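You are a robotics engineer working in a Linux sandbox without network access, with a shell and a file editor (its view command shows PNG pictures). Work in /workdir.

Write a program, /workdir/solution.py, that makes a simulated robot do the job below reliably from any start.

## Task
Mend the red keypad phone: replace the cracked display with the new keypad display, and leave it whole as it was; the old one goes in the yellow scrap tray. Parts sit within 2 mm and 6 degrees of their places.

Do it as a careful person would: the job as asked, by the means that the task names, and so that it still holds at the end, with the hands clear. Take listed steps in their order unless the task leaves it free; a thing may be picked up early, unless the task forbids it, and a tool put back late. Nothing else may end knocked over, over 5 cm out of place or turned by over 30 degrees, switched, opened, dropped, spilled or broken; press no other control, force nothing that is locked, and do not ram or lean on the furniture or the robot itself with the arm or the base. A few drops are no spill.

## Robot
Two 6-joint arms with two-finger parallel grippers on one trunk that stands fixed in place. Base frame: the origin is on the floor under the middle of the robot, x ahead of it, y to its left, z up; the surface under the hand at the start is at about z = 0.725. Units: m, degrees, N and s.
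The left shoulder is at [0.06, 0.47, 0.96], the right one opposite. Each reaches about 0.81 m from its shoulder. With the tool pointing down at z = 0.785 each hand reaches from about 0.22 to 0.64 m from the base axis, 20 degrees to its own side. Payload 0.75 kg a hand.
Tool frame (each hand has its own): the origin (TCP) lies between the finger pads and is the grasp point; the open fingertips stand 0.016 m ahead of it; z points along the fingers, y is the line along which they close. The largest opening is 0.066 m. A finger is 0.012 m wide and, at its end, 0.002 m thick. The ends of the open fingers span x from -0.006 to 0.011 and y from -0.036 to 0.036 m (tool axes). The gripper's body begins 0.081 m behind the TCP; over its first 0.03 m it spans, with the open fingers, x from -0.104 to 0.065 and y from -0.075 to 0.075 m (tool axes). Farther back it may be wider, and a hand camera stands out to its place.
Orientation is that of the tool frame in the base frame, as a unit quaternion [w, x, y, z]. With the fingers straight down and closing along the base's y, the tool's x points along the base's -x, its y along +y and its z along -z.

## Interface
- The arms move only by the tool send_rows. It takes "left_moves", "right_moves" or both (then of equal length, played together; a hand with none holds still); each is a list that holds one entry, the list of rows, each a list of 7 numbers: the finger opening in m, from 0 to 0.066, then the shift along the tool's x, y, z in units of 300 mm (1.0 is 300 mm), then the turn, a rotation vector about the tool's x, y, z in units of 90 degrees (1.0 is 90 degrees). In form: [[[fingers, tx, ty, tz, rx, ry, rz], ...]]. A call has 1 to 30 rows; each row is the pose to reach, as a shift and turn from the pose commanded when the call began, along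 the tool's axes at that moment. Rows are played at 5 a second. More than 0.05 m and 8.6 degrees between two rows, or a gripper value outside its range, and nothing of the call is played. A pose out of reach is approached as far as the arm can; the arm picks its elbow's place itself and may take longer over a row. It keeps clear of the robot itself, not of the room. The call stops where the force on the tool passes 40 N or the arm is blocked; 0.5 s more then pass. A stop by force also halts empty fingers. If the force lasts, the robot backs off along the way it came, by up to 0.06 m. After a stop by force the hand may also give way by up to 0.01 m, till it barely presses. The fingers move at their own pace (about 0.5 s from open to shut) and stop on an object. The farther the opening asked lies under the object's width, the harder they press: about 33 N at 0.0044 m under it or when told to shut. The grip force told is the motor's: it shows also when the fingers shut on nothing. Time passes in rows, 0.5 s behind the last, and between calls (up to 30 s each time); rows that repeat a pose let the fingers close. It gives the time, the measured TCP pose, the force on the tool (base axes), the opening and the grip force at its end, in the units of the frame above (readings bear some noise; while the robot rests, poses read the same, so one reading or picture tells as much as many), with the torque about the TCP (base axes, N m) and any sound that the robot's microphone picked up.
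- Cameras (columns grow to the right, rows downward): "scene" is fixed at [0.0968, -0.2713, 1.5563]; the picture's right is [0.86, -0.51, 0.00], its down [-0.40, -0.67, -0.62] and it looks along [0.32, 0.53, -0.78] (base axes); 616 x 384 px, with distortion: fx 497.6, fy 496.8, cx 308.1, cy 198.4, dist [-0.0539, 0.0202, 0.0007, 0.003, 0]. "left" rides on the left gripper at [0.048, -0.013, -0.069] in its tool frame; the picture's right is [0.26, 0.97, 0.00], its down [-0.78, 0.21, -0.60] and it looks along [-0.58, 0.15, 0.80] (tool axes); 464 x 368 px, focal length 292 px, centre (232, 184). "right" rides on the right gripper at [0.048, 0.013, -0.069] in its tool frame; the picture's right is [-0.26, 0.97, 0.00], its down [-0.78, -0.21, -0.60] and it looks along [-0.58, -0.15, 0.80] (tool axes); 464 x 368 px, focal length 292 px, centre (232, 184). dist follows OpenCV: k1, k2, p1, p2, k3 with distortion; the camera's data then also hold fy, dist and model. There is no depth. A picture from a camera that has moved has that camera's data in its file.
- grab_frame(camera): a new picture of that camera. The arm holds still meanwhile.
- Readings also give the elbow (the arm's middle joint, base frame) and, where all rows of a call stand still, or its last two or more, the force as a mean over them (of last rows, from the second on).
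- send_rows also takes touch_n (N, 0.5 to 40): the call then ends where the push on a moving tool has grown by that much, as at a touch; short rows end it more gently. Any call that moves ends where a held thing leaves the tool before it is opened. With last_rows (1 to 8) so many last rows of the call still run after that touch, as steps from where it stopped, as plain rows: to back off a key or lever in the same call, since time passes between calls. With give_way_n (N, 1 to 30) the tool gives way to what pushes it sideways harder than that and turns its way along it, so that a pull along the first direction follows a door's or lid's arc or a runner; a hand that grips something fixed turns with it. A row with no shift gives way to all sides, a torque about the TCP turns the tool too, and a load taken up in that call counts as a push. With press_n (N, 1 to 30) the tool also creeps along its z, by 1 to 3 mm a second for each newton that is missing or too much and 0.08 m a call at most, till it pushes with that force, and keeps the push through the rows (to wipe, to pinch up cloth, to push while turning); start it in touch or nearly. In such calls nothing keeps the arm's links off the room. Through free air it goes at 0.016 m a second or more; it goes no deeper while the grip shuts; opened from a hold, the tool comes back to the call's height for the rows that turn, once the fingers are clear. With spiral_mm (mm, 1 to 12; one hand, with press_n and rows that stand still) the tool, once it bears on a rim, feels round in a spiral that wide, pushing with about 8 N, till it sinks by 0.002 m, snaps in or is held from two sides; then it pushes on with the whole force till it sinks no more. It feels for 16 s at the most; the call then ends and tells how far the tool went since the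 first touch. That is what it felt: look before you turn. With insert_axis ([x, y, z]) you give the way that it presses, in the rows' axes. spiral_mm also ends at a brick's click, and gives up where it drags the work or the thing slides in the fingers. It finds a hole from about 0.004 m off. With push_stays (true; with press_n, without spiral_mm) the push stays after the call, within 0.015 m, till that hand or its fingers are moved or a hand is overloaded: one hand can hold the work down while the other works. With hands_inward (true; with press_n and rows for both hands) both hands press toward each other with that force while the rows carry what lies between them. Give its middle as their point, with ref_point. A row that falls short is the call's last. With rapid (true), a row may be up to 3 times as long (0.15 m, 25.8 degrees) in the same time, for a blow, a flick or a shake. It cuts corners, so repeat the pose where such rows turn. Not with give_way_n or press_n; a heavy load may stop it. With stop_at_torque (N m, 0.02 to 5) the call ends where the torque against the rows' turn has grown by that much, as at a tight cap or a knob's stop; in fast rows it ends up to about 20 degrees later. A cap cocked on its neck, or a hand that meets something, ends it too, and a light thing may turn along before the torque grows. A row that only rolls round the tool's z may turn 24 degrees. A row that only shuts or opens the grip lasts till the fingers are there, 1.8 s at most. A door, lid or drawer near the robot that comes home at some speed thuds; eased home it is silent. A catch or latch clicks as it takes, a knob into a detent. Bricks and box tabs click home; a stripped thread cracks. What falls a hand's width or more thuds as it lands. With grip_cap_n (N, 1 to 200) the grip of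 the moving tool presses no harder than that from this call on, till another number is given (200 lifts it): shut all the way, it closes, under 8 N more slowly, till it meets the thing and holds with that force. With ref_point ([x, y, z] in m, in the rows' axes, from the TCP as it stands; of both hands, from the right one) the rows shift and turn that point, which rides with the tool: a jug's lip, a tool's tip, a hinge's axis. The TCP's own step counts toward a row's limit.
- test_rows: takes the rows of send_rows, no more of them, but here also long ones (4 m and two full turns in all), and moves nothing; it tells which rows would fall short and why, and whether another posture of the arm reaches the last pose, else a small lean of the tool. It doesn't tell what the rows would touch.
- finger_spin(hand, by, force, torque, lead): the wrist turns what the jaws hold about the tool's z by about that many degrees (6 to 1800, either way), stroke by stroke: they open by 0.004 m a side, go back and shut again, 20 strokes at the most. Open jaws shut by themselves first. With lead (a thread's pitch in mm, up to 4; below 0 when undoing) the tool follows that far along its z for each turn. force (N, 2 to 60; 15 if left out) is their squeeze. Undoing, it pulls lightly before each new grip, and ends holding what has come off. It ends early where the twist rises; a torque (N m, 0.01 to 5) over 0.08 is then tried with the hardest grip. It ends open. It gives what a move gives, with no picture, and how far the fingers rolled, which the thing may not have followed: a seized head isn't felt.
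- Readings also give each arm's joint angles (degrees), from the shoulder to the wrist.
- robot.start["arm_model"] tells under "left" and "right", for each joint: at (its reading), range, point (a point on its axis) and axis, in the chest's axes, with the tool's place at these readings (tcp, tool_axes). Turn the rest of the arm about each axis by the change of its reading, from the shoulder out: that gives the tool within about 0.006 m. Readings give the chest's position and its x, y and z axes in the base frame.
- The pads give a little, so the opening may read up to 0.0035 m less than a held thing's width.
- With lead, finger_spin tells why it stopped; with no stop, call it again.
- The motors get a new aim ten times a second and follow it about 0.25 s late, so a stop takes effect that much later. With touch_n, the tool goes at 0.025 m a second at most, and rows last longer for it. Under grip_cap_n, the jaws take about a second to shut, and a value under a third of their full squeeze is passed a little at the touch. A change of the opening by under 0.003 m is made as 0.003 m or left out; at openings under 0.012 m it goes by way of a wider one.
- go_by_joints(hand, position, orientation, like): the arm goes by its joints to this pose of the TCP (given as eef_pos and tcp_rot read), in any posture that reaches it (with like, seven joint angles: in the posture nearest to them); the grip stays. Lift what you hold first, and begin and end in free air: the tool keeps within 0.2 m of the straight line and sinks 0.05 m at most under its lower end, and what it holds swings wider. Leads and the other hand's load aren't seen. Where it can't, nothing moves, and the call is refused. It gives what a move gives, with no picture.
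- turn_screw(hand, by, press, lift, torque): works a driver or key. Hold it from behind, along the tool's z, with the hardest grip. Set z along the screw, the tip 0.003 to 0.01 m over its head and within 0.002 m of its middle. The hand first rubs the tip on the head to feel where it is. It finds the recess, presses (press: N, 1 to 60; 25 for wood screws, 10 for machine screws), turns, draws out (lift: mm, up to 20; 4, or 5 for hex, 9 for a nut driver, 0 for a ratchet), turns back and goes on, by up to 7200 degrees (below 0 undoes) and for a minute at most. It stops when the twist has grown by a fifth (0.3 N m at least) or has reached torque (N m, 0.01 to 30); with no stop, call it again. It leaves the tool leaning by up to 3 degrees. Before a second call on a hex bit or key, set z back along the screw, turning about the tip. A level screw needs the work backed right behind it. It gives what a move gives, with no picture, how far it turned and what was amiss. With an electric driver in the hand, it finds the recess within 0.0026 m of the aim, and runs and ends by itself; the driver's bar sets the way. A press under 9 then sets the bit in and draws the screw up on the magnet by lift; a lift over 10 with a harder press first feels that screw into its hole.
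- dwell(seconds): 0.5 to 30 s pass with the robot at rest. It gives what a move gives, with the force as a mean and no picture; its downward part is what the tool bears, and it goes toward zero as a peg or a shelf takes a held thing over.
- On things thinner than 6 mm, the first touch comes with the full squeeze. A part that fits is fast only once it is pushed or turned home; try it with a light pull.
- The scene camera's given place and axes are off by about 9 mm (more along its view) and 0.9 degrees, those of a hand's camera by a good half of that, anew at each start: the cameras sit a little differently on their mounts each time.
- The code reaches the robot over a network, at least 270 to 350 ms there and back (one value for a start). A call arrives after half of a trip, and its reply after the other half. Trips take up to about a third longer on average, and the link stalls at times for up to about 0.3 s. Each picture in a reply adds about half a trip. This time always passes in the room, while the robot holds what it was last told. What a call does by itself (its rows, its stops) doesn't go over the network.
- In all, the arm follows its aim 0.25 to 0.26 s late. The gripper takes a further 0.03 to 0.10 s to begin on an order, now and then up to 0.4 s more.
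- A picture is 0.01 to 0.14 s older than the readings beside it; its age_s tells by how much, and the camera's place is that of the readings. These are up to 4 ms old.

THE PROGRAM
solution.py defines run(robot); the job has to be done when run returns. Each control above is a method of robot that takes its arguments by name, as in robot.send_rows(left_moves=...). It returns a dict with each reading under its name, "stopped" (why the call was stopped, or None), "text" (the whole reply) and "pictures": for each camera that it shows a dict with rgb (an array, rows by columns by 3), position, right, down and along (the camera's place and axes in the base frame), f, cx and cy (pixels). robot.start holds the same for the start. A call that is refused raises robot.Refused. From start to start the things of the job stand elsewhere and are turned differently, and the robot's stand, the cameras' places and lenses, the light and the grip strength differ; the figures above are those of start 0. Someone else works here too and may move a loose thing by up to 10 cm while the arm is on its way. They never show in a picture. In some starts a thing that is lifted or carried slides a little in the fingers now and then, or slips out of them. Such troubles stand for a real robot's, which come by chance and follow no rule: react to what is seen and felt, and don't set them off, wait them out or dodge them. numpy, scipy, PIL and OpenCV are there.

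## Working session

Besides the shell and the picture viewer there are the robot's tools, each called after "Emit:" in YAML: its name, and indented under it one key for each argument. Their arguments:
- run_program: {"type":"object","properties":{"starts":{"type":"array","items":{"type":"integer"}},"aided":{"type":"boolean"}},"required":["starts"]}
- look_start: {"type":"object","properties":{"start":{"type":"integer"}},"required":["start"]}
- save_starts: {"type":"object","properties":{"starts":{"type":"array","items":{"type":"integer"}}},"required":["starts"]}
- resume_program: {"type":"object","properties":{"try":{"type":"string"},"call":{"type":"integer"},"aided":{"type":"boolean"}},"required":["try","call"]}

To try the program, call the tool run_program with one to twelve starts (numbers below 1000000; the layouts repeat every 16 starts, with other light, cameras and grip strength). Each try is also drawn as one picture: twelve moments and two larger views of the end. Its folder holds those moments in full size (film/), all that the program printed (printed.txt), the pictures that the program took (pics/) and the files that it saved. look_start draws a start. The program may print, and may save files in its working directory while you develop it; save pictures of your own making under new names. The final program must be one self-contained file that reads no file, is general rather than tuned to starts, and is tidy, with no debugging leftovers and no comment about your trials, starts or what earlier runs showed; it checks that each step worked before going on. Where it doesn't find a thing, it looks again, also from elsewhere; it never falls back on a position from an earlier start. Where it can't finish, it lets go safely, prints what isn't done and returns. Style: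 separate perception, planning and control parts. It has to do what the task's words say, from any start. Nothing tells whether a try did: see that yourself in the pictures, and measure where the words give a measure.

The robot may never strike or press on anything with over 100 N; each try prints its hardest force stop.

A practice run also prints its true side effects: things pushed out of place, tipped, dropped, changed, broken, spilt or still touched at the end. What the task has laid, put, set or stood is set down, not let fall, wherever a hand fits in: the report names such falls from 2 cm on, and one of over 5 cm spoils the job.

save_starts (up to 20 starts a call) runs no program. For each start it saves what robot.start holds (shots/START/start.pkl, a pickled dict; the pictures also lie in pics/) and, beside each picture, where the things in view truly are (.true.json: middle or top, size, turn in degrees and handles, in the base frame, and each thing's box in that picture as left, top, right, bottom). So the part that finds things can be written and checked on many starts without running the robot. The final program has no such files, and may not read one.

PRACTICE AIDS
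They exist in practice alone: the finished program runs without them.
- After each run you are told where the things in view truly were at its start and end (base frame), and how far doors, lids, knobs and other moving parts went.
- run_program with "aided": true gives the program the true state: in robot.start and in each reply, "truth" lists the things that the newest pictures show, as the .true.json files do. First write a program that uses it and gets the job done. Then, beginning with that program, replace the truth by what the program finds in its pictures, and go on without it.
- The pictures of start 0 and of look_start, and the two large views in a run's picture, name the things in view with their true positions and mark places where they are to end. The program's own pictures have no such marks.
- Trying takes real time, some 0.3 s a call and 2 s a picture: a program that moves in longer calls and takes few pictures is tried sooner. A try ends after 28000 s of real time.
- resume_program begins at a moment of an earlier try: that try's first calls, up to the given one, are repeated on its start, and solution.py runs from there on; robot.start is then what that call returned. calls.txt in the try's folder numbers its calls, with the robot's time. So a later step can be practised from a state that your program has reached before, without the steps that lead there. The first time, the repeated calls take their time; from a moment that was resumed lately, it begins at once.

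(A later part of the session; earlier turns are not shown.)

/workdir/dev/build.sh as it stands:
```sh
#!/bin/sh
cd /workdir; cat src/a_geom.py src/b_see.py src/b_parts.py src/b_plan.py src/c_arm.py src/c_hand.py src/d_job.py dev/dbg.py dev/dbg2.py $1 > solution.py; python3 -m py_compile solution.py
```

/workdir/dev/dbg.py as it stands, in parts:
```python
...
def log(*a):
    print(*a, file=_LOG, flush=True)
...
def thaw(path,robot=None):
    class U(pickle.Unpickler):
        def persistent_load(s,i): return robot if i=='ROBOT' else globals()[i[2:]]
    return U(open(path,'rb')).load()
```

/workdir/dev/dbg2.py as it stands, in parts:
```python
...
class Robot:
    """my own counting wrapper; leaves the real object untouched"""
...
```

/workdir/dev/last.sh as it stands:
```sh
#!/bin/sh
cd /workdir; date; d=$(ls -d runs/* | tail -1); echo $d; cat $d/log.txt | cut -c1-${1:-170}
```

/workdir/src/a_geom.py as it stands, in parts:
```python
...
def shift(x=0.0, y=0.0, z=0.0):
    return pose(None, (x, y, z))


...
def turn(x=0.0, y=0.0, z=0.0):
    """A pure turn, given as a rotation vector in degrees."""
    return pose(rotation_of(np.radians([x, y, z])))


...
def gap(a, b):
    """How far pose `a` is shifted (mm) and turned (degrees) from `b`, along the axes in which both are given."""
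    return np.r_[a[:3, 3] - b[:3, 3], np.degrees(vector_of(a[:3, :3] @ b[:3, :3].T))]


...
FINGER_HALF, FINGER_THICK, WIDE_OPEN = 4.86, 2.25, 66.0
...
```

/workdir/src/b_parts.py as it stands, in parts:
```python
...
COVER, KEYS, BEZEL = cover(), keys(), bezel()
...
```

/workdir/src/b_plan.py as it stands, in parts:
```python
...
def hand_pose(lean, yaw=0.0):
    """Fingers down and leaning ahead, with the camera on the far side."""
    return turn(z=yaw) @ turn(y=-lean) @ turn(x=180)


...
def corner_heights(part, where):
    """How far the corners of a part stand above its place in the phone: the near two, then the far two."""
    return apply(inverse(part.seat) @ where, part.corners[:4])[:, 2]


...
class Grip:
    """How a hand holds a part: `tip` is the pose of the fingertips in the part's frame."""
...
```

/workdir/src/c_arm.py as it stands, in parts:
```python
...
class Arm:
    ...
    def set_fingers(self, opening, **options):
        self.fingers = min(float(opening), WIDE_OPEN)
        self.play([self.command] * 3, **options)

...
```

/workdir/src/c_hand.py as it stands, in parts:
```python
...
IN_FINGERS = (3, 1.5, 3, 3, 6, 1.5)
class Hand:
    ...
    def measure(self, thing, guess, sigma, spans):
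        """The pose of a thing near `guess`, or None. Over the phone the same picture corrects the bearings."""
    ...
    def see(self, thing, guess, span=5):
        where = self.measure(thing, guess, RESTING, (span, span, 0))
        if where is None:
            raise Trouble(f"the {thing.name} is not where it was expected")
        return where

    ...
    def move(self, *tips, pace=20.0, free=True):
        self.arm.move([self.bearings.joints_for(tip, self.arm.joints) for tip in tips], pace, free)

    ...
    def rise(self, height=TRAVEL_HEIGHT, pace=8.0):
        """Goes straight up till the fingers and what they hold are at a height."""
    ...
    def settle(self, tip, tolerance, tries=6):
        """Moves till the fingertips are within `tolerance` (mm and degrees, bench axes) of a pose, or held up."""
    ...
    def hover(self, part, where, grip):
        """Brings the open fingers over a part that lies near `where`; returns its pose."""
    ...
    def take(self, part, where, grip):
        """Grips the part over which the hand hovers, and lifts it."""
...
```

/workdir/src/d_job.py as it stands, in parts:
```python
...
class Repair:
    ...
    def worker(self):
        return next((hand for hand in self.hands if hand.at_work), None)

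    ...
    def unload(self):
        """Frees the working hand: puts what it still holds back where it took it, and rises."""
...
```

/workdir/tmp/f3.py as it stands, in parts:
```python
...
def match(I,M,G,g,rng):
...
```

View /workdir/tmp/m.png

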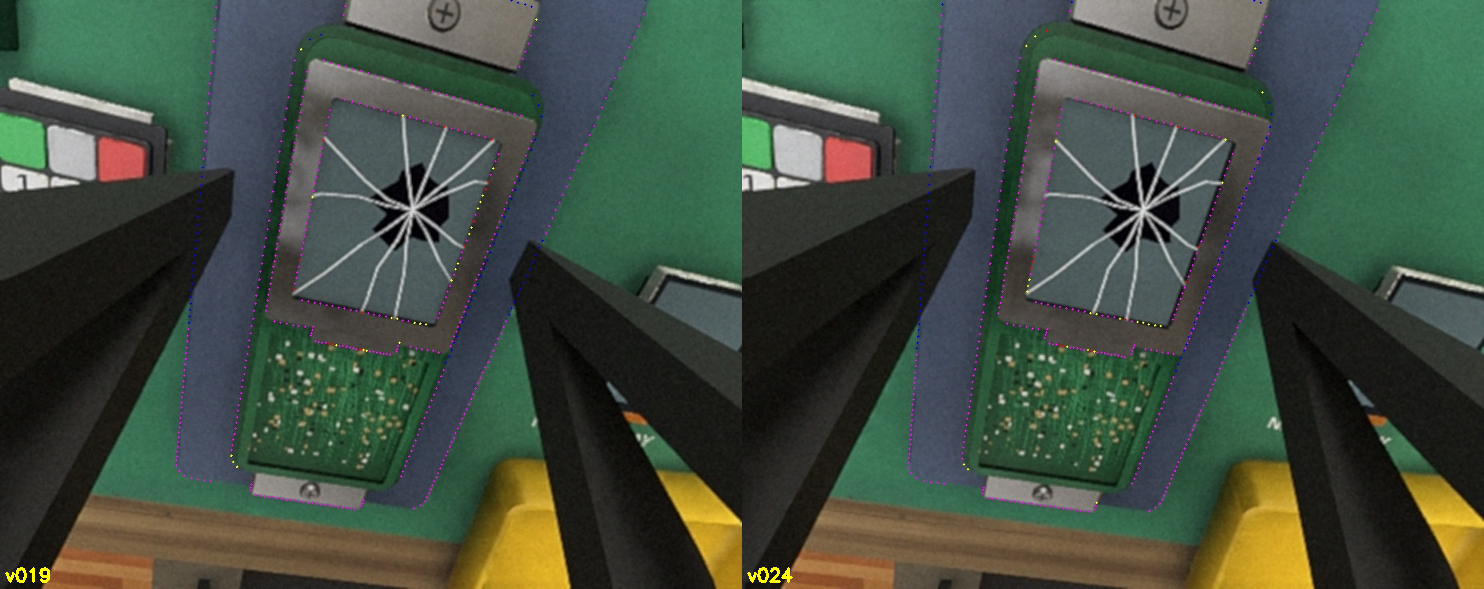

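```bash
cd /workdir; python3 - <<'EOF'
import re,glob,numpy as np
np.set_printoptions(precision=2,suppress=True,linewidth=170)
for d in sorted(glob.glob('runs/05[678]*')):
    L=open(d+'/log.txt').read()
    def arr(s): return np.array(s.split(),float)
    mount=[(arr(m[1])[:3],m[2]) for m in re.finditer(r'mount \[(.*?)\] ([\d.]+)',L)]
    p=[round(arr(m[2])[2],2) for m in re.finditer(r'press 8 \[(.*?)\] \[(.*?)\]',L)]
    first={}
    for name in ('cover','keypad','bezel','cracked'):
        ms=list(re.finditer(r'v\d+ %s\s+off \[(.*?)\] ([\d.]+)'%name,L))
        if len(ms)>2: first[name]=(arr(ms[2][1])[[0,2]],ms[2][2])
    print(d[5:],'press8',p,' '.join('%s %s %s'%(k[:3],*v) for k,v in first.items()), [m[1] for m in mount])
EOF
```

```text
056_start1 press8 [np.float64(-0.18), np.float64(-0.09)] cov [0.16 0.2 ] 0.99 key [0.11 0.08] 0.92 bez [0.16 0.54] 0.98 cra [-0.08  0.25] 0.97 ['0.98']
056_start13 press8 [np.float64(-0.39), np.float64(-0.2)] cov [-0.12  0.13] 0.99 key [-0.11  0.05] 0.92 bez [-0.02  0.46] 0.95 cra [-0.08  0.2 ] 0.94 ['0.88', '0.95']
056_start4 press8 [np.float64(-0.36), np.float64(-0.32)] cov [0.24 0.42] 0.89 key [0.58 0.39] 0.84 bez [0.16 0.34] 0.89 cra [1.   0.54] 0.96 ['0.97', '0.96']
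056_start6 press8 [np.float64(-0.07), np.float64(-0.39)] cov [0.2  0.14] 0.96 key [0.1  0.06] 0.90 bez [-0.03  0.25] 0.98 cra [0.43 0.16] 0.97 ['0.98']
057_start11 press8 [np.float64(-1.27), np.float64(-0.86)] cov [0.06 0.17] 0.94 key [0.19 0.19] 0.91 bez [0.87 0.55] 0.95 cra [0.06 0.34] 0.96 ['0.96']
057_start12 press8 [np.float64(-1.55), np.float64(-0.89)] cov [0.09 0.29] 0.94 key [0.26 0.27] 0.90 bez [-0.01  0.18] 0.85 cra [-0.15  0.23] 0.96 ['0.97']
057_start14 press8 [np.float64(-0.69), np.float64(-0.6)] cov [0.12 0.24] 0.94 key [0.15 0.08] 0.94 bez [-0.02  0.44] 0.97 cra [0.03 0.22] 0.98 ['0.92']
057_start15 press8 [np.float64(-1.18), np.float64(-0.81)] cov [-0.18  0.21] 0.98 key [0.14 0.22] 0.95 bez [0.58 0.69] 0.98 cra [-0.08  0.38] 0.97 ['0.97']
057_start3 press8 [np.float64(-0.76), np.float64(-0.95)] cov [0.42 0.23] 0.94 key [0.21 0.11] 0.85 bez [0.43 0.22] 0.91 cra [-0.01 -0.09] 0.96 ['0.97']
057_start5 press8 [np.float64(-0.56), np.float64(-0.65)] cov [0.32 0.22] 0.97 key [0.49 0.26] 0.83 bez [0.89 0.58] 0.96 cra [0.74 0.44] 0.98 ['0.97']
057_start7 press8 [np.float64(-0.63), np.float64(-0.77)] cov [0.13 0.19] 0.97 key [0.2  0.12] 0.84 bez [0.07 0.13] 0.93 cra [0.08 0.12] 0.97 ['0.97']
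057_start8 press8 [] cov [0.27 0.33] 0.97 ['0.96', '0.95']
058_start17 press8 [np.float64(-0.43), np.float64(-0.66)] cov [0.13 0.17] 1.00 key [ 0.06 -0.03] 0.95 bez [0.47 0.39] 0.97 cra [0.   0.18] 0.98 ['0.96']
058_start18 press8 [np.float64(-0.55), np.float64(-0.43)] cov [0.13 0.18] 0.97 key [0.25 0.1 ] 0.93 bez [0.75 0.4 ] 0.96 cra [0.09 0.18] 0.97 ['0.98', '0.91']
058_start20 press8 [np.float64(-0.56), np.float64(-0.75)] cov [0.15 0.15] 0.96 key [0.11 0.11] 0.83 bez [-0.37  0.12] 0.89 cra [0.02 0.12] 0.96 ['0.98', '0.91']
058_start22 press8 [] cov [-0.05  0.2 ] 0.93 key [0.26 0.27] 0.89 bez [1.13 0.59] 0.87 ['0.99']
058_start24 press8 [np.float64(-0.71), np.float64(-0.48)] cov [0.27 0.27] 1.00 key [0.15 0.12] 0.85 bez [-0.09  0.22] 0.99 cra [0.62 0.51] 0.95 ['0.96', '0.94']
058_start25 press8 [np.float64(-0.15), np.float64(-0.08)] cov [-0.02  0.21] 0.99 key [0.27 0.49] 0.84 bez [-0.11  0.52] 0.96 cra [-0.14  0.5 ] 0.95 ['0.91', '1.00']
058_start26 press8 [np.float64(-0.44), np.float64(-0.58)] cov [0.25 0.29] 0.99 key [0.1  0.08] 0.95 bez [-0.03  0.25] 0.98 cra [-0.24  0.14] 0.97 ['0.98']
058_start29 press8 [np.float64(-0.4), np.float64(-0.82)] cov [0.29 0.22] 0.94 key [0.24 0.21] 0.92 bez [-0.08  0.31] 0.94 cra [-0.06  0.34] 0.98 ['0.99']
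```

```bash
cd /workdir; grep -h "bezel at" runs/05[678]*/log.txt | sed 's/.*\[//; s/\].*//' | awk '$3<5{printf "%s ", $3}' | cut -c1-600; cat > dev/e42.py <<'EOF'
def run(robot):
    log(robot.start['text'])
EOF
dev/build.sh dev/e42.py
```

```text
0.57 0.59 0.53 0.6 0.37 1.18 1.75 1.33 1.35 1.29 3.47 3.87 3.42 3.47 3.55 0.29 0.46 0.51 0.47 0.43 0.8 1.27 1.11 1.24 1.07 -0.68 -1. -0.95 -0.73 -0.99 -0.26 0.32 0.47 0.5 0.51 1.23 0.94 0.82 0.63 0.66 -0.45 -1.05 -0.85 -0.88 -1.02 0.37 0.89 0.81 0.86 0.74 0.42 0.54 0.4 0.37 0.11 0.23 -0.13 -0.06 -0.3 -0.21 0.51 -0.59 -0.84 -0.69 -0.82 0.54 0.91 0.77 0.71 0.55 -0.39 -0.07 -0.2 -0.32 -0.35 0.79 1.35 0.99 0.6 1.03 -0.66 -0.11 -0.12 -0.23 -0.4 -0.17 -0.79 -0.86 -0.92 -0.9 
```

Emit:
resume_program:
  try: "058_start22"
  call: 84
  aided: true

```text
start 22: the program ran to its end; ended at 116 s after 0 calls; force stops 0; side effects: none; picture: runs/059_start22/film.png
truly, at the start (base frame, m): new keypad display middle [0.417, -0.025, 0.738], turned -90.0 degrees; grey keypad middle [0.393, 0.07, 0.763], turned -90.0 degrees; keypad phone body middle [0.42, 0.07, 0.753], turned -90.0 degrees; steel display bezel middle [0.442, 0.07, 0.76], turned -90.0 degrees; red front cover middle [0.42, 0.07, 0.76], turned -90.0 degrees; cracked display middle [0.442, 0.07, 0.758], turned -90.0 degrees; scrap top [0.325, -0.052, 0.733], turned 5.0 degrees; yellow scrap tray middle [0.325, -0.052, 0.74], turned 5.0 degrees; phone vice middle [0.42, 0.07, 0.742], turned -90.0 degrees; green repair mat middle [0.42, 0.07, 0.73], turned -90.0 degrees; spare battery middle [0.6, 0.165, 0.727], turned -84.0 degrees; spare battery middle [0.612, 0.08, 0.727], turned -93.0 degrees; red screwdriver middle [0.62, -0.087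, 0.732], turned -86.0 degrees; charger switch middle [0.575, -0.25, 0.747], turned to -12.0 degrees (shut -12.0, open 12.0); spare battery middle [0.624, -0.005, 0.727], turned -88.0 degrees; battery charger middle [0.62, -0.22, 0.737], turned -90.0 degrees
truly, at the end (base frame, m): new keypad display middle [0.418, -0.025, 0.738], turned -90.0 degrees; grey keypad middle [0.424, 0.141, 0.736], turned -90.0 degrees; keypad phone body middle [0.42, 0.07, 0.753], turned -90.0 degrees; steel display bezel middle [0.442, 0.069, 0.759], turned -90.0 degrees; red front cover middle [0.425, 0.212, 0.733], turned -90.0 degrees; cracked display middle [0.442, 0.069, 0.758], turned -90.0 degrees; phone vice middle [0.42, 0.07, 0.742], turned -90.0 degrees; green repair mat middle [0.42, 0.07, 0.73], turned -90.0 degrees; yellow scrap tray middle [0.325, -0.052, 0.74], turned 5.0 degrees; spare battery middle [0.612, 0.08, 0.727], turned -93.0 degrees; spare battery middle [0.6, 0.165, 0.727], turned -84.0 degrees; spare battery middle [0.624, -0.005, 0.727], turned -88.0 degrees; red screwdriver middle [0.62, -0.087, 0.732], turned -86.0 degrees; yellow cleaning sponge middle [0.715, 0.115, 0.733]; battery charger middle [0.62, -0.22, 0.737], turned -90.0 degrees; charger switch middle [0.575, -0.25, 0.747], turned to -12.0 degrees (shut -12.0, open 12.0)
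truly, parts that move: charger switch turns from -12 (shut) to 12 (open) degrees: -12 at the start, -12 to -12 on the way, -12 at the end
```

```bash
cd /workdir; dev/last.sh | head -12
```

```text
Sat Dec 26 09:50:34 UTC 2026
runs/059_start22
time_s: 115.8
left_eef_pos: [0.4408, 0.0721, 0.778]
left_tcp_rot: [0.005, 0.997, -0.011, 0.073]
left_ft_force: [-0.5, 0.7, -0.4]
left_mean force: [-0.4, 0.81, 0.67]
left_moment: [0.05, 0.0, 0.0]
left_opening: 0.0
left_grip_force: 25.7
left_joint angles: [48.4, 48.3, 0.0, 69.3, -7.0, 56.4, -129.4]
left_elbow: [0.235, 0.2729, 1.1151]
```

```bash
cd /workdir; cat > dev/e43.py <<'EOF'
def run(robot):
    robot=Robot(robot)
    J,_,_,_=thaw(STATE,robot)
    h=J.worker(); a=h.arm; part=BEZEL
    try:
        J.unload()
        g=Grip(h,part,9,0)
        where=h.hover(part,part.seat,g)
        for force in (12,25,33):
            side=np.sign(where[1,3])
            tip=shift(24,-side*1.05,27.5+0.76)@turn(x=side*6)@hand_pose(9)
            a.fingers=58
            h.settle(shift(z=8)@tip,(2,2,2,1,1,1)); h.see(part,where)
            h.settle(tip,(1.8,0.8,0.5,1,1,1)); h.see(part,where)
            for f in (5,force):
                a.set_fingers(0,grip_cap_n=f); log('PINCH',f,a.opening,a.reply[a.name+'_grip_force'],gap(h.tip(),tip))
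            h.see(part,where)
            a.set_fingers(58); h.rise(45); where=h.see(part,where)
            if abs(where[1,3])<0.4: break
        part.foot=0.3; g=Grip(h,part,9,0)
        h.take(part,h.hover(part,where,g),g)
    except Exception: import traceback; log(traceback.format_exc())
STATE='/workdir/runs/058_start22/s5.state'
EOF
dev/build.sh dev/e43.py
```

```text
(no output)
```

Emit:
resume_program:
  try: "058_start22"
  call: 85
  aided: true

```text
start 22: the program ran to its end; ended at 239 s after 95 calls; force stops 0; side effects: none; picture: runs/060_start22/film.png
truly, at the start (base frame, m): new keypad display middle [0.417, -0.025, 0.738], turned -90.0 degrees; grey keypad middle [0.393, 0.07, 0.763], turned -90.0 degrees; keypad phone body middle [0.42, 0.07, 0.753], turned -90.0 degrees; steel display bezel middle [0.442, 0.07, 0.76], turned -90.0 degrees; red front cover middle [0.42, 0.07, 0.76], turned -90.0 degrees; cracked display middle [0.442, 0.07, 0.758], turned -90.0 degrees; scrap top [0.325, -0.052, 0.733], turned 5.0 degrees; yellow scrap tray middle [0.325, -0.052, 0.74], turned 5.0 degrees; phone vice middle [0.42, 0.07, 0.742], turned -90.0 degrees; green repair mat middle [0.42, 0.07, 0.73], turned -90.0 degrees; spare battery middle [0.6, 0.165, 0.727], turned -84.0 degrees; spare battery middle [0.612, 0.08, 0.727], turned -93.0 degrees; red screwdriver middle [0.62, -0.087, 0.732], turned -86.0 degrees; charger switch middle [0.575, -0.25, 0.747], turned to -12.0 degrees (shut -12.0, open 12.0); spare battery middle [0.624, -0.005, 0.727], turned -88.0 degrees; battery charger middle [0.62, -0.22, 0.737], turned -90.0 degrees
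truly, at the end (base frame, m): new keypad display middle [0.417, -0.025, 0.738], turned -90.0 degrees; white key board middle [0.424, 0.141, 0.732], turned -90.0 degrees; grey keypad middle [0.424, 0.141, 0.736], turned -90.0 degrees; keypad phone body middle [0.418, 0.072, 0.753], turned -89.0 degrees; steel display bezel middle [0.44, 0.072, 0.759], turned -89.0 degrees; red front cover middle [0.425, 0.212, 0.733], turned -90.0 degrees; cracked display middle [0.44, 0.072, 0.758], turned -89.0 degrees; phone vice middle [0.418, 0.072, 0.742], turned -89.0 degrees; green repair mat middle [0.42, 0.07, 0.73], turned -90.0 degrees; yellow scrap tray middle [0.325, -0.052, 0.74], turned 5.0 degrees; spare battery middle [0.612, 0.08, 0.727], turned -93.0 degrees; spare battery middle [0.6, 0.165, 0.727], turned -84.0 degrees; spare battery middle [0.624, -0.005, 0.727], turned -88.0 degrees; red screwdriver middle [0.62, -0.087, 0.732], turned -86.0 degrees; yellow cleaning sponge middle [0.715, 0.115, 0.733]; battery charger middle [0.62, -0.22, 0.737], turned -90.0 degrees
truly, parts that move: charger switch turns from -12 (shut) to 12 (open) degrees: -12 at the start, -12 to -12 on the way, -12 at the end
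```

```bash
cd /workdir; dev/last.sh 130 | grep -v "settle\|rise\|travel"
```

```text
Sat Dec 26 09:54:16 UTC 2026
runs/060_start22
    v001 bezel off [ 1.08 -0.96  0.58  0.47  0.13 -0.02] 0.93 228 / 0.98 239 dpred [-0.03  0.21  0.03]
    v002 bezel off [ 0.83 -0.95  0.36  0.53  0.05 -0.01] 0.90 222 / 0.98 204 dpred [-0.32 -0.13 -0.1 ]
    v003 bezel off [ 0.84 -0.98  0.28  0.63  0.1  -0.  ] 0.86 211 / 0.96 193 dpred [ 0.35 -0.22  0.01]
PINCH 5 45.699999999999996 6.1 [ 1.68 -0.15  0.97 -0.13 -0.31  0.11]
      TEXT ['heard: pop']
PINCH 12 43.5 9.6 [ 1.88  0.88  0.78 -0.02 -0.31  0.12]
    v004 bezel off [ 0.34  1.23  0.46  0.51 -0.31  0.13] 0.86 198 / 0.97 154 dpred [-0.94  0.14 -0.09]
      TEXT ['heard: snap']
    v005 bezel off [ 0.29  1.24  0.77  0.77 -0.33 -0.01] 0.92 227 / 1.00 210 dpred [-0.01  0.29 -0.25]
    v006 bezel off [0.38 0.85 0.22 0.58 0.04 0.05] 0.93 228 / 0.97 232 dpred [ 0.98 -1.01  0.28]
    v007 bezel off [1.25 0.89 0.28 0.75 0.21 0.04] 0.89 220 / 0.97 216 dpred [-0.46  0.81 -0.04]
PINCH 5 45.5 8.1 [0.96 0.15 0.17 0.07 0.26 0.21]
PINCH 25 44.699999999999996 23.8 [ 0.96  0.02  0.16 -0.04  0.26  0.2 ]
    v008 bezel off [1.56 0.77 0.29 0.62 0.27 0.06] 0.92 206 / 0.97 176 dpred [ 0.51 -0.09  0.18]
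    v009 bezel off [ 0.87  0.84  0.42  0.69 -0.01  0.05] 0.93 230 / 0.98 240 dpred [-0.75  0.19 -0.23]
    v010 bezel off [1.19 0.88 0.35 0.63 0.05 0.02] 0.91 224 / 0.99 223 dpred [0.17 0.2  0.03]
    v011 bezel off [1.27 0.89 0.16 0.3  0.19 0.06] 0.88 217 / 0.99 218 dpred [ 0.17 -0.32 -0.25]
PINCH 5 45.5 6.9 [ 0.41  0.08 -0.68 -0.07  0.1   0.24]
      TEXT ['heard: pop']
PINCH 33 42.5 33.5 [ 0.35 -1.27 -0.18 -0.19 -0.02  0.23]
    v012 bezel off [ 1.45 -1.4   0.52  0.66  0.21  0.14] 0.82 177 / 0.98 167 dpred [0.3  0.14 0.24]
      TEXT ['heard: snap']
    v013 bezel off [ 1.07 -0.6   0.52  0.51 -0.1   0.11] 0.92 226 / 0.99 238 dpred [-0.24  0.16  0.03]
    v014 bezel off [ 0.21 -0.52  0.45  0.55 -0.16  0.04] 0.92 226 / 1.00 257 dpred [-1.37 -0.03 -0.05]
    v015 bezel off [ 0.24 -0.53  0.32  0.63  0.01  0.12] 0.90 221 / 0.98 236 dpred [ 0.49 -0.09  0.09]
    v016 bezel off [ 1.07 -0.56  0.36  0.64  0.14  0.09] 0.89 220 / 0.97 220 dpred [1.13 0.05 0.2 ]
        before [-0.55  0.59  0.82 -0.63 -9.   -0.06]
        lift [-1.91  2.9   0.01  0.57  0.8   0.29] [ 5.2 -6.2 -3.2]
Traceback (most recent call last):
  File "solution.py", line 1553, in run
    h.take(part,h.hover(part,where,g),g)
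    ~~~~~~^^^^^^^^^^^^^^^^^^^^^^^^^^^^^^
  File "solution.py", line 1062, in take
    raise Trouble(f"the {part.name} does not come off")
<run_path>.Trouble: the bezel does not come off
```

```bash
cd /workdir; cat > dev/e43.py <<'EOF'
def pry(h,part,where,lean):
    a=h.arm
    side=np.sign(where[1,3]) or 1
    low=shift(part.seat[0,3],-side*23.85,24.8+FINGER_HALF*abs(np.sin(np.radians(lean))))
    def at(roll): return low@turn(x=side*roll)@shift(y=side*(23.85+part.size[1]/2)/2)@hand_pose(lean)
    a.fingers=min(part.size[1]+18,66)
    h.settle(shift(z=8)@at(6),(2,2,2,1,1,1)); h.see(part,where)
    h.settle(at(6),(1.8,0.8,0.5,1,1,1)); h.see(part,where)
    for f in (5,12,18,25,33):
        a.set_fingers(0,grip_cap_n=f); log('PINCH',f,a.opening,a.reply[a.name+'_grip_force'],gap(h.tip(),at(6)))
        if 'pop' in a.reply['text']: break
    h.move(at(12),pace=1.5,free=False); log('ROLLED',a.opening,gap(h.tip(),at(12)))
    h.measure(part,where,IN_FINGERS,(3,3,3))
    a.set_fingers(part.size[1]+12); h.rise(45)
    return h.see(part,where)
def run(robot):
    robot=Robot(robot)
    J,_,_,_=thaw(STATE,robot)
    h=J.worker(); a=h.arm; part=globals()[PART]
    try:
        J.unload()
        g=Grip(h,part,LEAN,0)
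        where=h.hover(part,part.seat,g)
        for k in range(3):
            where=pry(h,part,where,LEAN)
            if corner_heights(part,where).max()>1.2: break
        BEZEL.foot=0.3; g=Grip(h,part,LEAN,0)
        h.take(part,h.hover(part,where,g),g)
    except Exception: import traceback; log(traceback.format_exc())
STATE='/workdir/runs/058_start22/s5.state'; PART='BEZEL'; LEAN=9
EOF
dev/build.sh dev/e43.py
```

```text
(no output)
```

Emit:
resume_program:
  try: "058_start22"
  call: 85
  aided: true

```text
start 22: the program ran to its end; ended at 172 s after 42 calls; force stops 0; side effects: kp bezel is still touched; picture: runs/061_start22/film.png
truly, at the start (base frame, m): new keypad display middle [0.417, -0.025, 0.738], turned -90.0 degrees; grey keypad middle [0.393, 0.07, 0.763], turned -90.0 degrees; keypad phone body middle [0.42, 0.07, 0.753], turned -90.0 degrees; steel display bezel middle [0.442, 0.07, 0.76], turned -90.0 degrees; red front cover middle [0.42, 0.07, 0.76], turned -90.0 degrees; cracked display middle [0.442, 0.07, 0.758], turned -90.0 degrees; scrap top [0.325, -0.052, 0.733], turned 5.0 degrees; yellow scrap tray middle [0.325, -0.052, 0.74], turned 5.0 degrees; phone vice middle [0.42, 0.07, 0.742], turned -90.0 degrees; green repair mat middle [0.42, 0.07, 0.73], turned -90.0 degrees; spare battery middle [0.6, 0.165, 0.727], turned -84.0 degrees; spare battery middle [0.612, 0.08, 0.727], turned -93.0 degrees; red screwdriver middle [0.62, -0.087, 0.732], turned -86.0 degrees; charger switch middle [0.575, -0.25, 0.747], turned to -12.0 degrees (shut -12.0, open 12.0); spare battery middle [0.624, -0.005, 0.727], turned -88.0 degrees; battery charger middle [0.62, -0.22, 0.737], turned -90.0 degrees
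truly, at the end (base frame, m): new keypad display middle [0.418, -0.025, 0.738], turned -90.0 degrees; white key board middle [0.425, 0.141, 0.732], turned -90.0 degrees; grey keypad middle [0.424, 0.141, 0.736], turned -90.0 degrees; keypad phone body middle [0.42, 0.07, 0.753], turned -90.0 degrees; steel display bezel middle [0.442, 0.069, 0.774], turned -90.0 degrees; red front cover middle [0.425, 0.212, 0.733], turned -90.0 degrees; cracked display middle [0.442, 0.069, 0.758], turned -90.0 degrees; phone vice middle [0.42, 0.07, 0.742], turned -90.0 degrees; green repair mat middle [0.42, 0.07, 0.73], turned -90.0 degrees; yellow scrap tray middle [0.325, -0.052, 0.74], turned 5.0 degrees; spare battery middle [0.612, 0.08, 0.727], turned -93.0 degrees; spare battery middle [0.6, 0.165, 0.727], turned -84.0 degrees; spare battery middle [0.624, -0.005, 0.727], turned -88.0 degrees; red screwdriver middle [0.62, -0.087, 0.732], turned -86.0 degrees; yellow cleaning sponge middle [0.715, 0.115, 0.733]; battery charger middle [0.62, -0.22, 0.737], turned -90.0 degrees
truly, parts that move: charger switch turns from -12 (shut) to 12 (open) degrees: -12 at the start, -12 to -12 on the way, -12 at the end
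```

```bash
cd /workdir; dev/last.sh 130 | grep -v "settle\|rise\|travel"
```

```text
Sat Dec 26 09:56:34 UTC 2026
runs/061_start22
    v001 bezel off [ 1.13 -0.93  0.63  0.64 -0.   -0.07] 0.92 226 / 0.98 239 dpred [0.31 0.33 0.33]
    v002 bezel off [ 0.93 -0.9   0.45  0.75  0.03 -0.06] 0.91 225 / 0.98 207 dpred [-0.44 -0.19 -0.44]
    v003 bezel off [ 0.87 -0.98  0.27  0.55  0.1  -0.  ] 0.86 211 / 0.96 192 dpred [-0.11 -0.34  0.08]
PINCH 5 45.699999999999996 6.6 [ 0.76 -0.78 -0.08 -0.18  0.03  0.21]
PINCH 12 45.5 9.3 [ 0.76 -0.78 -0.08 -0.18  0.03  0.21]
PINCH 18 45.5 15.8 [ 0.66 -0.78 -0.08 -0.18  0.03  0.21]
PINCH 25 45.0 25.5 [ 0.66 -0.78 -0.08 -0.18  0.03  0.21]
PINCH 33 45.0 33.3 [ 0.66 -0.68 -0.08 -0.18  0.03  0.21]
      TEXT ['heard: pop']
ROLLED 43.2 [ 0.29 -0.28 -0.56  0.21 -0.26 -0.13]
    v004 bezel off [-0.04  1.81  2.69 -3.77 -0.35 -0.41] 0.90 207 / 0.86 94 dpred [-0.37  0.7  -0.19]
    v005 bezel off [0.37 0.42 1.43 0.25 0.11 0.09] 0.94 231 / 0.97 194 dpred [ 0.33  0.28 -0.11]
    v006 bezel off [ 0.97  0.12  1.9   0.7  -0.13  0.22] 0.94 231 / 0.98 233 dpred [ 0.05 -0.45  0.11]
    v007 bezel off [1.01 0.09 1.8  0.74 0.02 0.21] 0.94 232 / 0.96 222 dpred [0.32 0.01 0.11]
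    v008 bezel off [1.24 0.04 1.75 0.82 0.19 0.22] 0.94 231 / 0.97 222 dpred [ 0.   -0.45  0.13]
        before [-0.04 -0.34  0.91 -0.93 -9.24  0.06]
        lift [ 0.31 -1.16 13.1  -0.09 -0.12 -0.22] [ 1.  -2.  -0.6]
    v009 bezel off [ 1.04 -0.46 15.01  0.8   0.26 -0.05] 0.94 204 / 0.95 162 dpred [-0.2   0.34 -0.19]
        grasp [-0.18 -0.13  0.94 -0.89 -9.22  0.23] op 41.0 F [ 1.  -2.  -0.6]
```

```bash
cd /workdir; sed -i "s#^STATE=.*#STATE='/workdir/runs/036_start13/s3.state'; PART='COVER'; LEAN=27#; s/for f in (5,12,18,25,33)/for f in (5,25)/" dev/e43.py; dev/build.sh dev/e43.py
```

```text
(no output)
```

Emit:
resume_program:
  try: "036_start13"
  call: 34
  aided: true

```text
start 13: the program ran to its end; ended at 81 s after 15 calls; force stops 0; side effects: kp body is still touched; kp front is still touched; picture: runs/062_start13/film.png
truly, at the start (base frame, m): new keypad display middle [0.417, -0.125, 0.738], turned -90.0 degrees; grey keypad middle [0.392, -0.03, 0.763], turned -90.0 degrees; keypad phone body middle [0.42, -0.03, 0.753], turned -90.0 degrees; red front cover middle [0.42, -0.03, 0.76], turned -90.0 degrees; cracked display middle [0.441, -0.03, 0.758], turned -90.0 degrees; scrap top [0.331, -0.156, 0.733], turned -179.0 degrees; phone vice middle [0.42, -0.03, 0.742], turned -90.0 degrees; green repair mat middle [0.42, -0.03, 0.73], turned -90.0 degrees; charger switch middle [0.575, -0.35, 0.747], turned to -12.0 degrees (shut -12.0, open 12.0); battery charger middle [0.62, -0.32, 0.737], turned -90.0 degrees; yellow scrap tray middle [0.331, -0.156, 0.74], turned -179.0 degrees; red screwdriver middle [0.62, -0.187, 0.732], turned -86.0 degrees; spare battery middle [0.6, 0.065, 0.727], turned -84.0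 degrees; spare battery middle [0.612, -0.02, 0.727], turned -93.0 degrees; spare battery middle [0.624, -0.105, 0.727], turned -88.0 degrees; battery charger cord middle [0.779, -0.312, 0.734]
truly, at the end (base frame, m): new keypad display middle [0.417, -0.125, 0.738], turned -90.0 degrees; grey keypad middle [0.392, -0.03, 0.763], turned -90.0 degrees; keypad phone body middle [0.42, -0.03, 0.753], turned -90.0 degrees; steel display bezel middle [0.441, -0.03, 0.76], turned -90.0 degrees; red front cover middle [0.42, -0.031, 0.763], turned -90.0 degrees; cracked display middle [0.441, -0.03, 0.758], turned -90.0 degrees; phone vice middle [0.42, -0.03, 0.742], turned -90.0 degrees; green repair mat middle [0.42, -0.03, 0.73], turned -90.0 degrees; yellow scrap tray middle [0.331, -0.156, 0.74], turned -179.0 degrees; spare battery middle [0.612, -0.02, 0.727], turned -93.0 degrees; spare battery middle [0.6, 0.065, 0.727], turned -84.0 degrees; spare battery middle [0.624, -0.105, 0.727], turned -88.0 degrees; red screwdriver middle [0.62, -0.187, 0.732], turned -86.0 degrees; yellow cleaning sponge middle [0.715, 0.015, 0.733]; charger switch middle [0.575, -0.35, 0.747], turned to -12.0 degrees (shut -12.0, open 12.0); battery charger middle [0.62, -0.32, 0.737], turned -90.0 degrees
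truly, parts that move: charger switch turns from -12 (shut) to 12 (open) degrees: -12 at the start, -12 to -12 on the way, -12 at the end
```

```bash
cd /workdir; dev/last.sh 130 | grep -v "settle\|rise\|travel"
```

```text
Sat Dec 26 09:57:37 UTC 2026
runs/062_start13
    v001 cover off [-0.4   0.34  0.09 -0.5  -0.33  0.12] 0.99 244 / 1.00 156 dpred [-0.65  1.36  0.04]
    v002 cover off [-0.37  0.23  0.06 -0.55 -0.39  0.11] 1.00 242 / 1.00 153 dpred [-0.2  -0.02 -0.09]
    v003 cover off [-0.25  0.23  0.09 -0.45 -0.3   0.11] 1.00 235 / 1.00 104 dpred [ 0.51 -0.05 -0.01]
PINCH 5 48.5 3.9 [1.19 0.52 0.48 0.03 0.09 0.22]
PINCH 25 47.800000000000004 22.0 [1.19 0.52 0.48 0.03 0.09 0.22]
      TEXT ['left hand out of reach, approached as far as the arm can: row 5 (row 5: joint 2 at its end (1 is at the shoulder); sh
Traceback (most recent call last):
  File "solution.py", line 1557, in run
    where=pry(h,part,where,LEAN)
  File "solution.py", line 1544, in pry
    h.move(at(12),pace=1.5,free=False); log('ROLLED',a.opening,gap(h.tip(),at(12)))
    ~~~~~~^^^^^^^^^^^^^^^^^^^^^^^^^^^^
  File "solution.py", line 964, in move
    self.arm.move([self.bearings.joints_for(tip, self.arm.joints) for tip in tips], pace, free)
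    ~~~~~~~~~~~~~^^^^^^^^^^^^^^^^^^^^^^^^^^^^^^^^^^^^^^^^^^^^^^^^^^^^^^^^^^^^^^^^^^^^^^^^^^^^^^
  File "solution.py", line 817, in move
    whole = self.play(tips + [self.command_for(last)])
  File "solution.py", line 772, in play
    if not self.check(reply):
           ~~~~~~~~~~^^^^^^^
  File "solution.py", line 784, in check
    raise Trouble(f"a move ended early ({reply['stopped'] or 'out of reach'})")
<run_path>.Trouble: a move ended early (out of reach)
```

```bash
cd /workdir; grep -B7 -A9 TROUBLE runs/058_start29/log.txt | cut -c1-170; python3 - <<'EOF'
import re,glob,collections
R=collections.defaultdict(list)
for d in sorted(glob.glob('runs/05[678]*')):
    for l in open(d+'/log.txt'):
        m=re.match(r'\s+(v\d+) (\w+).*? (off|at) \[(.*?)\] ([\d.]+) (\d+)',l)
        if m: R[m[2]].append((float(m[5]),int(m[6]),d[5:],m[1]))
for k,v in R.items():
    print(k,len(v),'share',[(a,b,c[-7:],e) for a,b,c,e in sorted(v)[:4]],'\n    seen',[(a,b,c[-7:],e) for a,b,c,e in sorted(v,key=lambda t:t[1])[:2]])
EOF
```

```text
        rise [ 0.09 -0.51 -1.18 -0.17  0.08  0.26]
    v064 keypad  off [ 0.63  0.01  0.41 -0.62 -0.31 -0.12] 0.96 175 / 1.00 163 dpred [-0.28 -0.11  0.23]
      released [0.09 0.   0.22 0.13] flush [0.41 0.09 0.51 0.19]
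STEP 9 fit cover call 286 t 412.4
PICK cover right 9 cost 0.0 right spare [158, 60, 56] clear [112, 94, 97]
        travel [ 2.01 -1.4   1.41  0.07 -0.27 -0.1 ]
    v065 cover at [   5.59 -151.6     6.58    1.44    1.56   -1.48] 0.18 56
TROUBLE the cover is not where it was expected
STEP 10 fit cover call 288 t 416.1
USE right
        travel [-1.34 -0.05  0.28 -0.16  0.23  0.12]
   bench [-0.51  0.26  0.55  0.1   0.06  0.1 ] 1.00 391 [141, 141, 391, 391, 391]
        travel [ 1.47  0.52 -0.08  0.13 -0.14 -0.33]
   spot v067 cover [(array([  47., -194.,    0.,   -1.,   -0.,  177.]), '0.70 0.60'), (array([  50., -194.,    1.,    0.,    0.,   -3.]), '1.00 0.83'), (array([  98., -19
PICK cover right 9 cost 0.0 right spare [159, 61, 56] clear [137, 94, 97]
        travel [-0.4  -2.24  0.04  0.04 -0.07  0.02]
    v068 cover at [  50.18 -194.72    1.14    0.17    0.27   -2.86] 0.94 256
cover 340 share [(0.18, 56, 'start29', 'v065'), (0.65, 168, '_start4', 'v010'), (0.68, 172, '_start4', 'v069'), (0.68, 173, '_start4', 'v070')] 
    seen [(0.18, 56, 'start29', 'v065'), (0.71, 167, '_start4', 'v072')]
keypad 332 share [(0.72, 101, '_start4', 'v014'), (0.75, 109, '_start1', 'v067'), (0.76, 107, 'start26', 'v064'), (0.76, 108, 'start20', 'v062')] 
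    seen [(0.72, 101, '_start4', 'v014'), (0.76, 107, 'start26', 'v064')]
bezel 345 share [(0.66, 143, '_start1', 'v021'), (0.72, 157, '_start3', 'v021'), (0.76, 161, 'start13', 'v051'), (0.76, 163, 'start12', 'v021')] 
    seen [(0.66, 143, '_start1', 'v021'), (0.72, 157, '_start3', 'v021')]
cracked 113 share [(0.51, 96, '_start1', 'v035'), (0.78, 114, '_start3', 'v027'), (0.8, 128, 'start17', 'v027'), (0.8, 149, 'start24', 'v032')] 
    seen [(0.51, 96, '_start1', 'v035'), (0.78, 114, '_start3', 'v027')]
scrap 35 share [(0.73, 70, '_start4', 'v030'), (0.99, 80, '_start6', 'v033'), (1.0, 96, '_start3', 'v028'), (1.0, 98, 'start15', 'v028')] 
    seen [(0.73, 70, '_start4', 'v030'), (0.99, 80, '_start6', 'v033')]
new 201 share [(0.81, 119, 'start25', 'v039'), (0.86, 130, '_start4', 'v039'), (0.87, 125, 'start26', 'v039'), (0.87, 128, 'start18', 'v039')] 
    seen [(0.81, 119, 'start25', 'v039'), (0.87, 125, 'start26', 'v039')]
```

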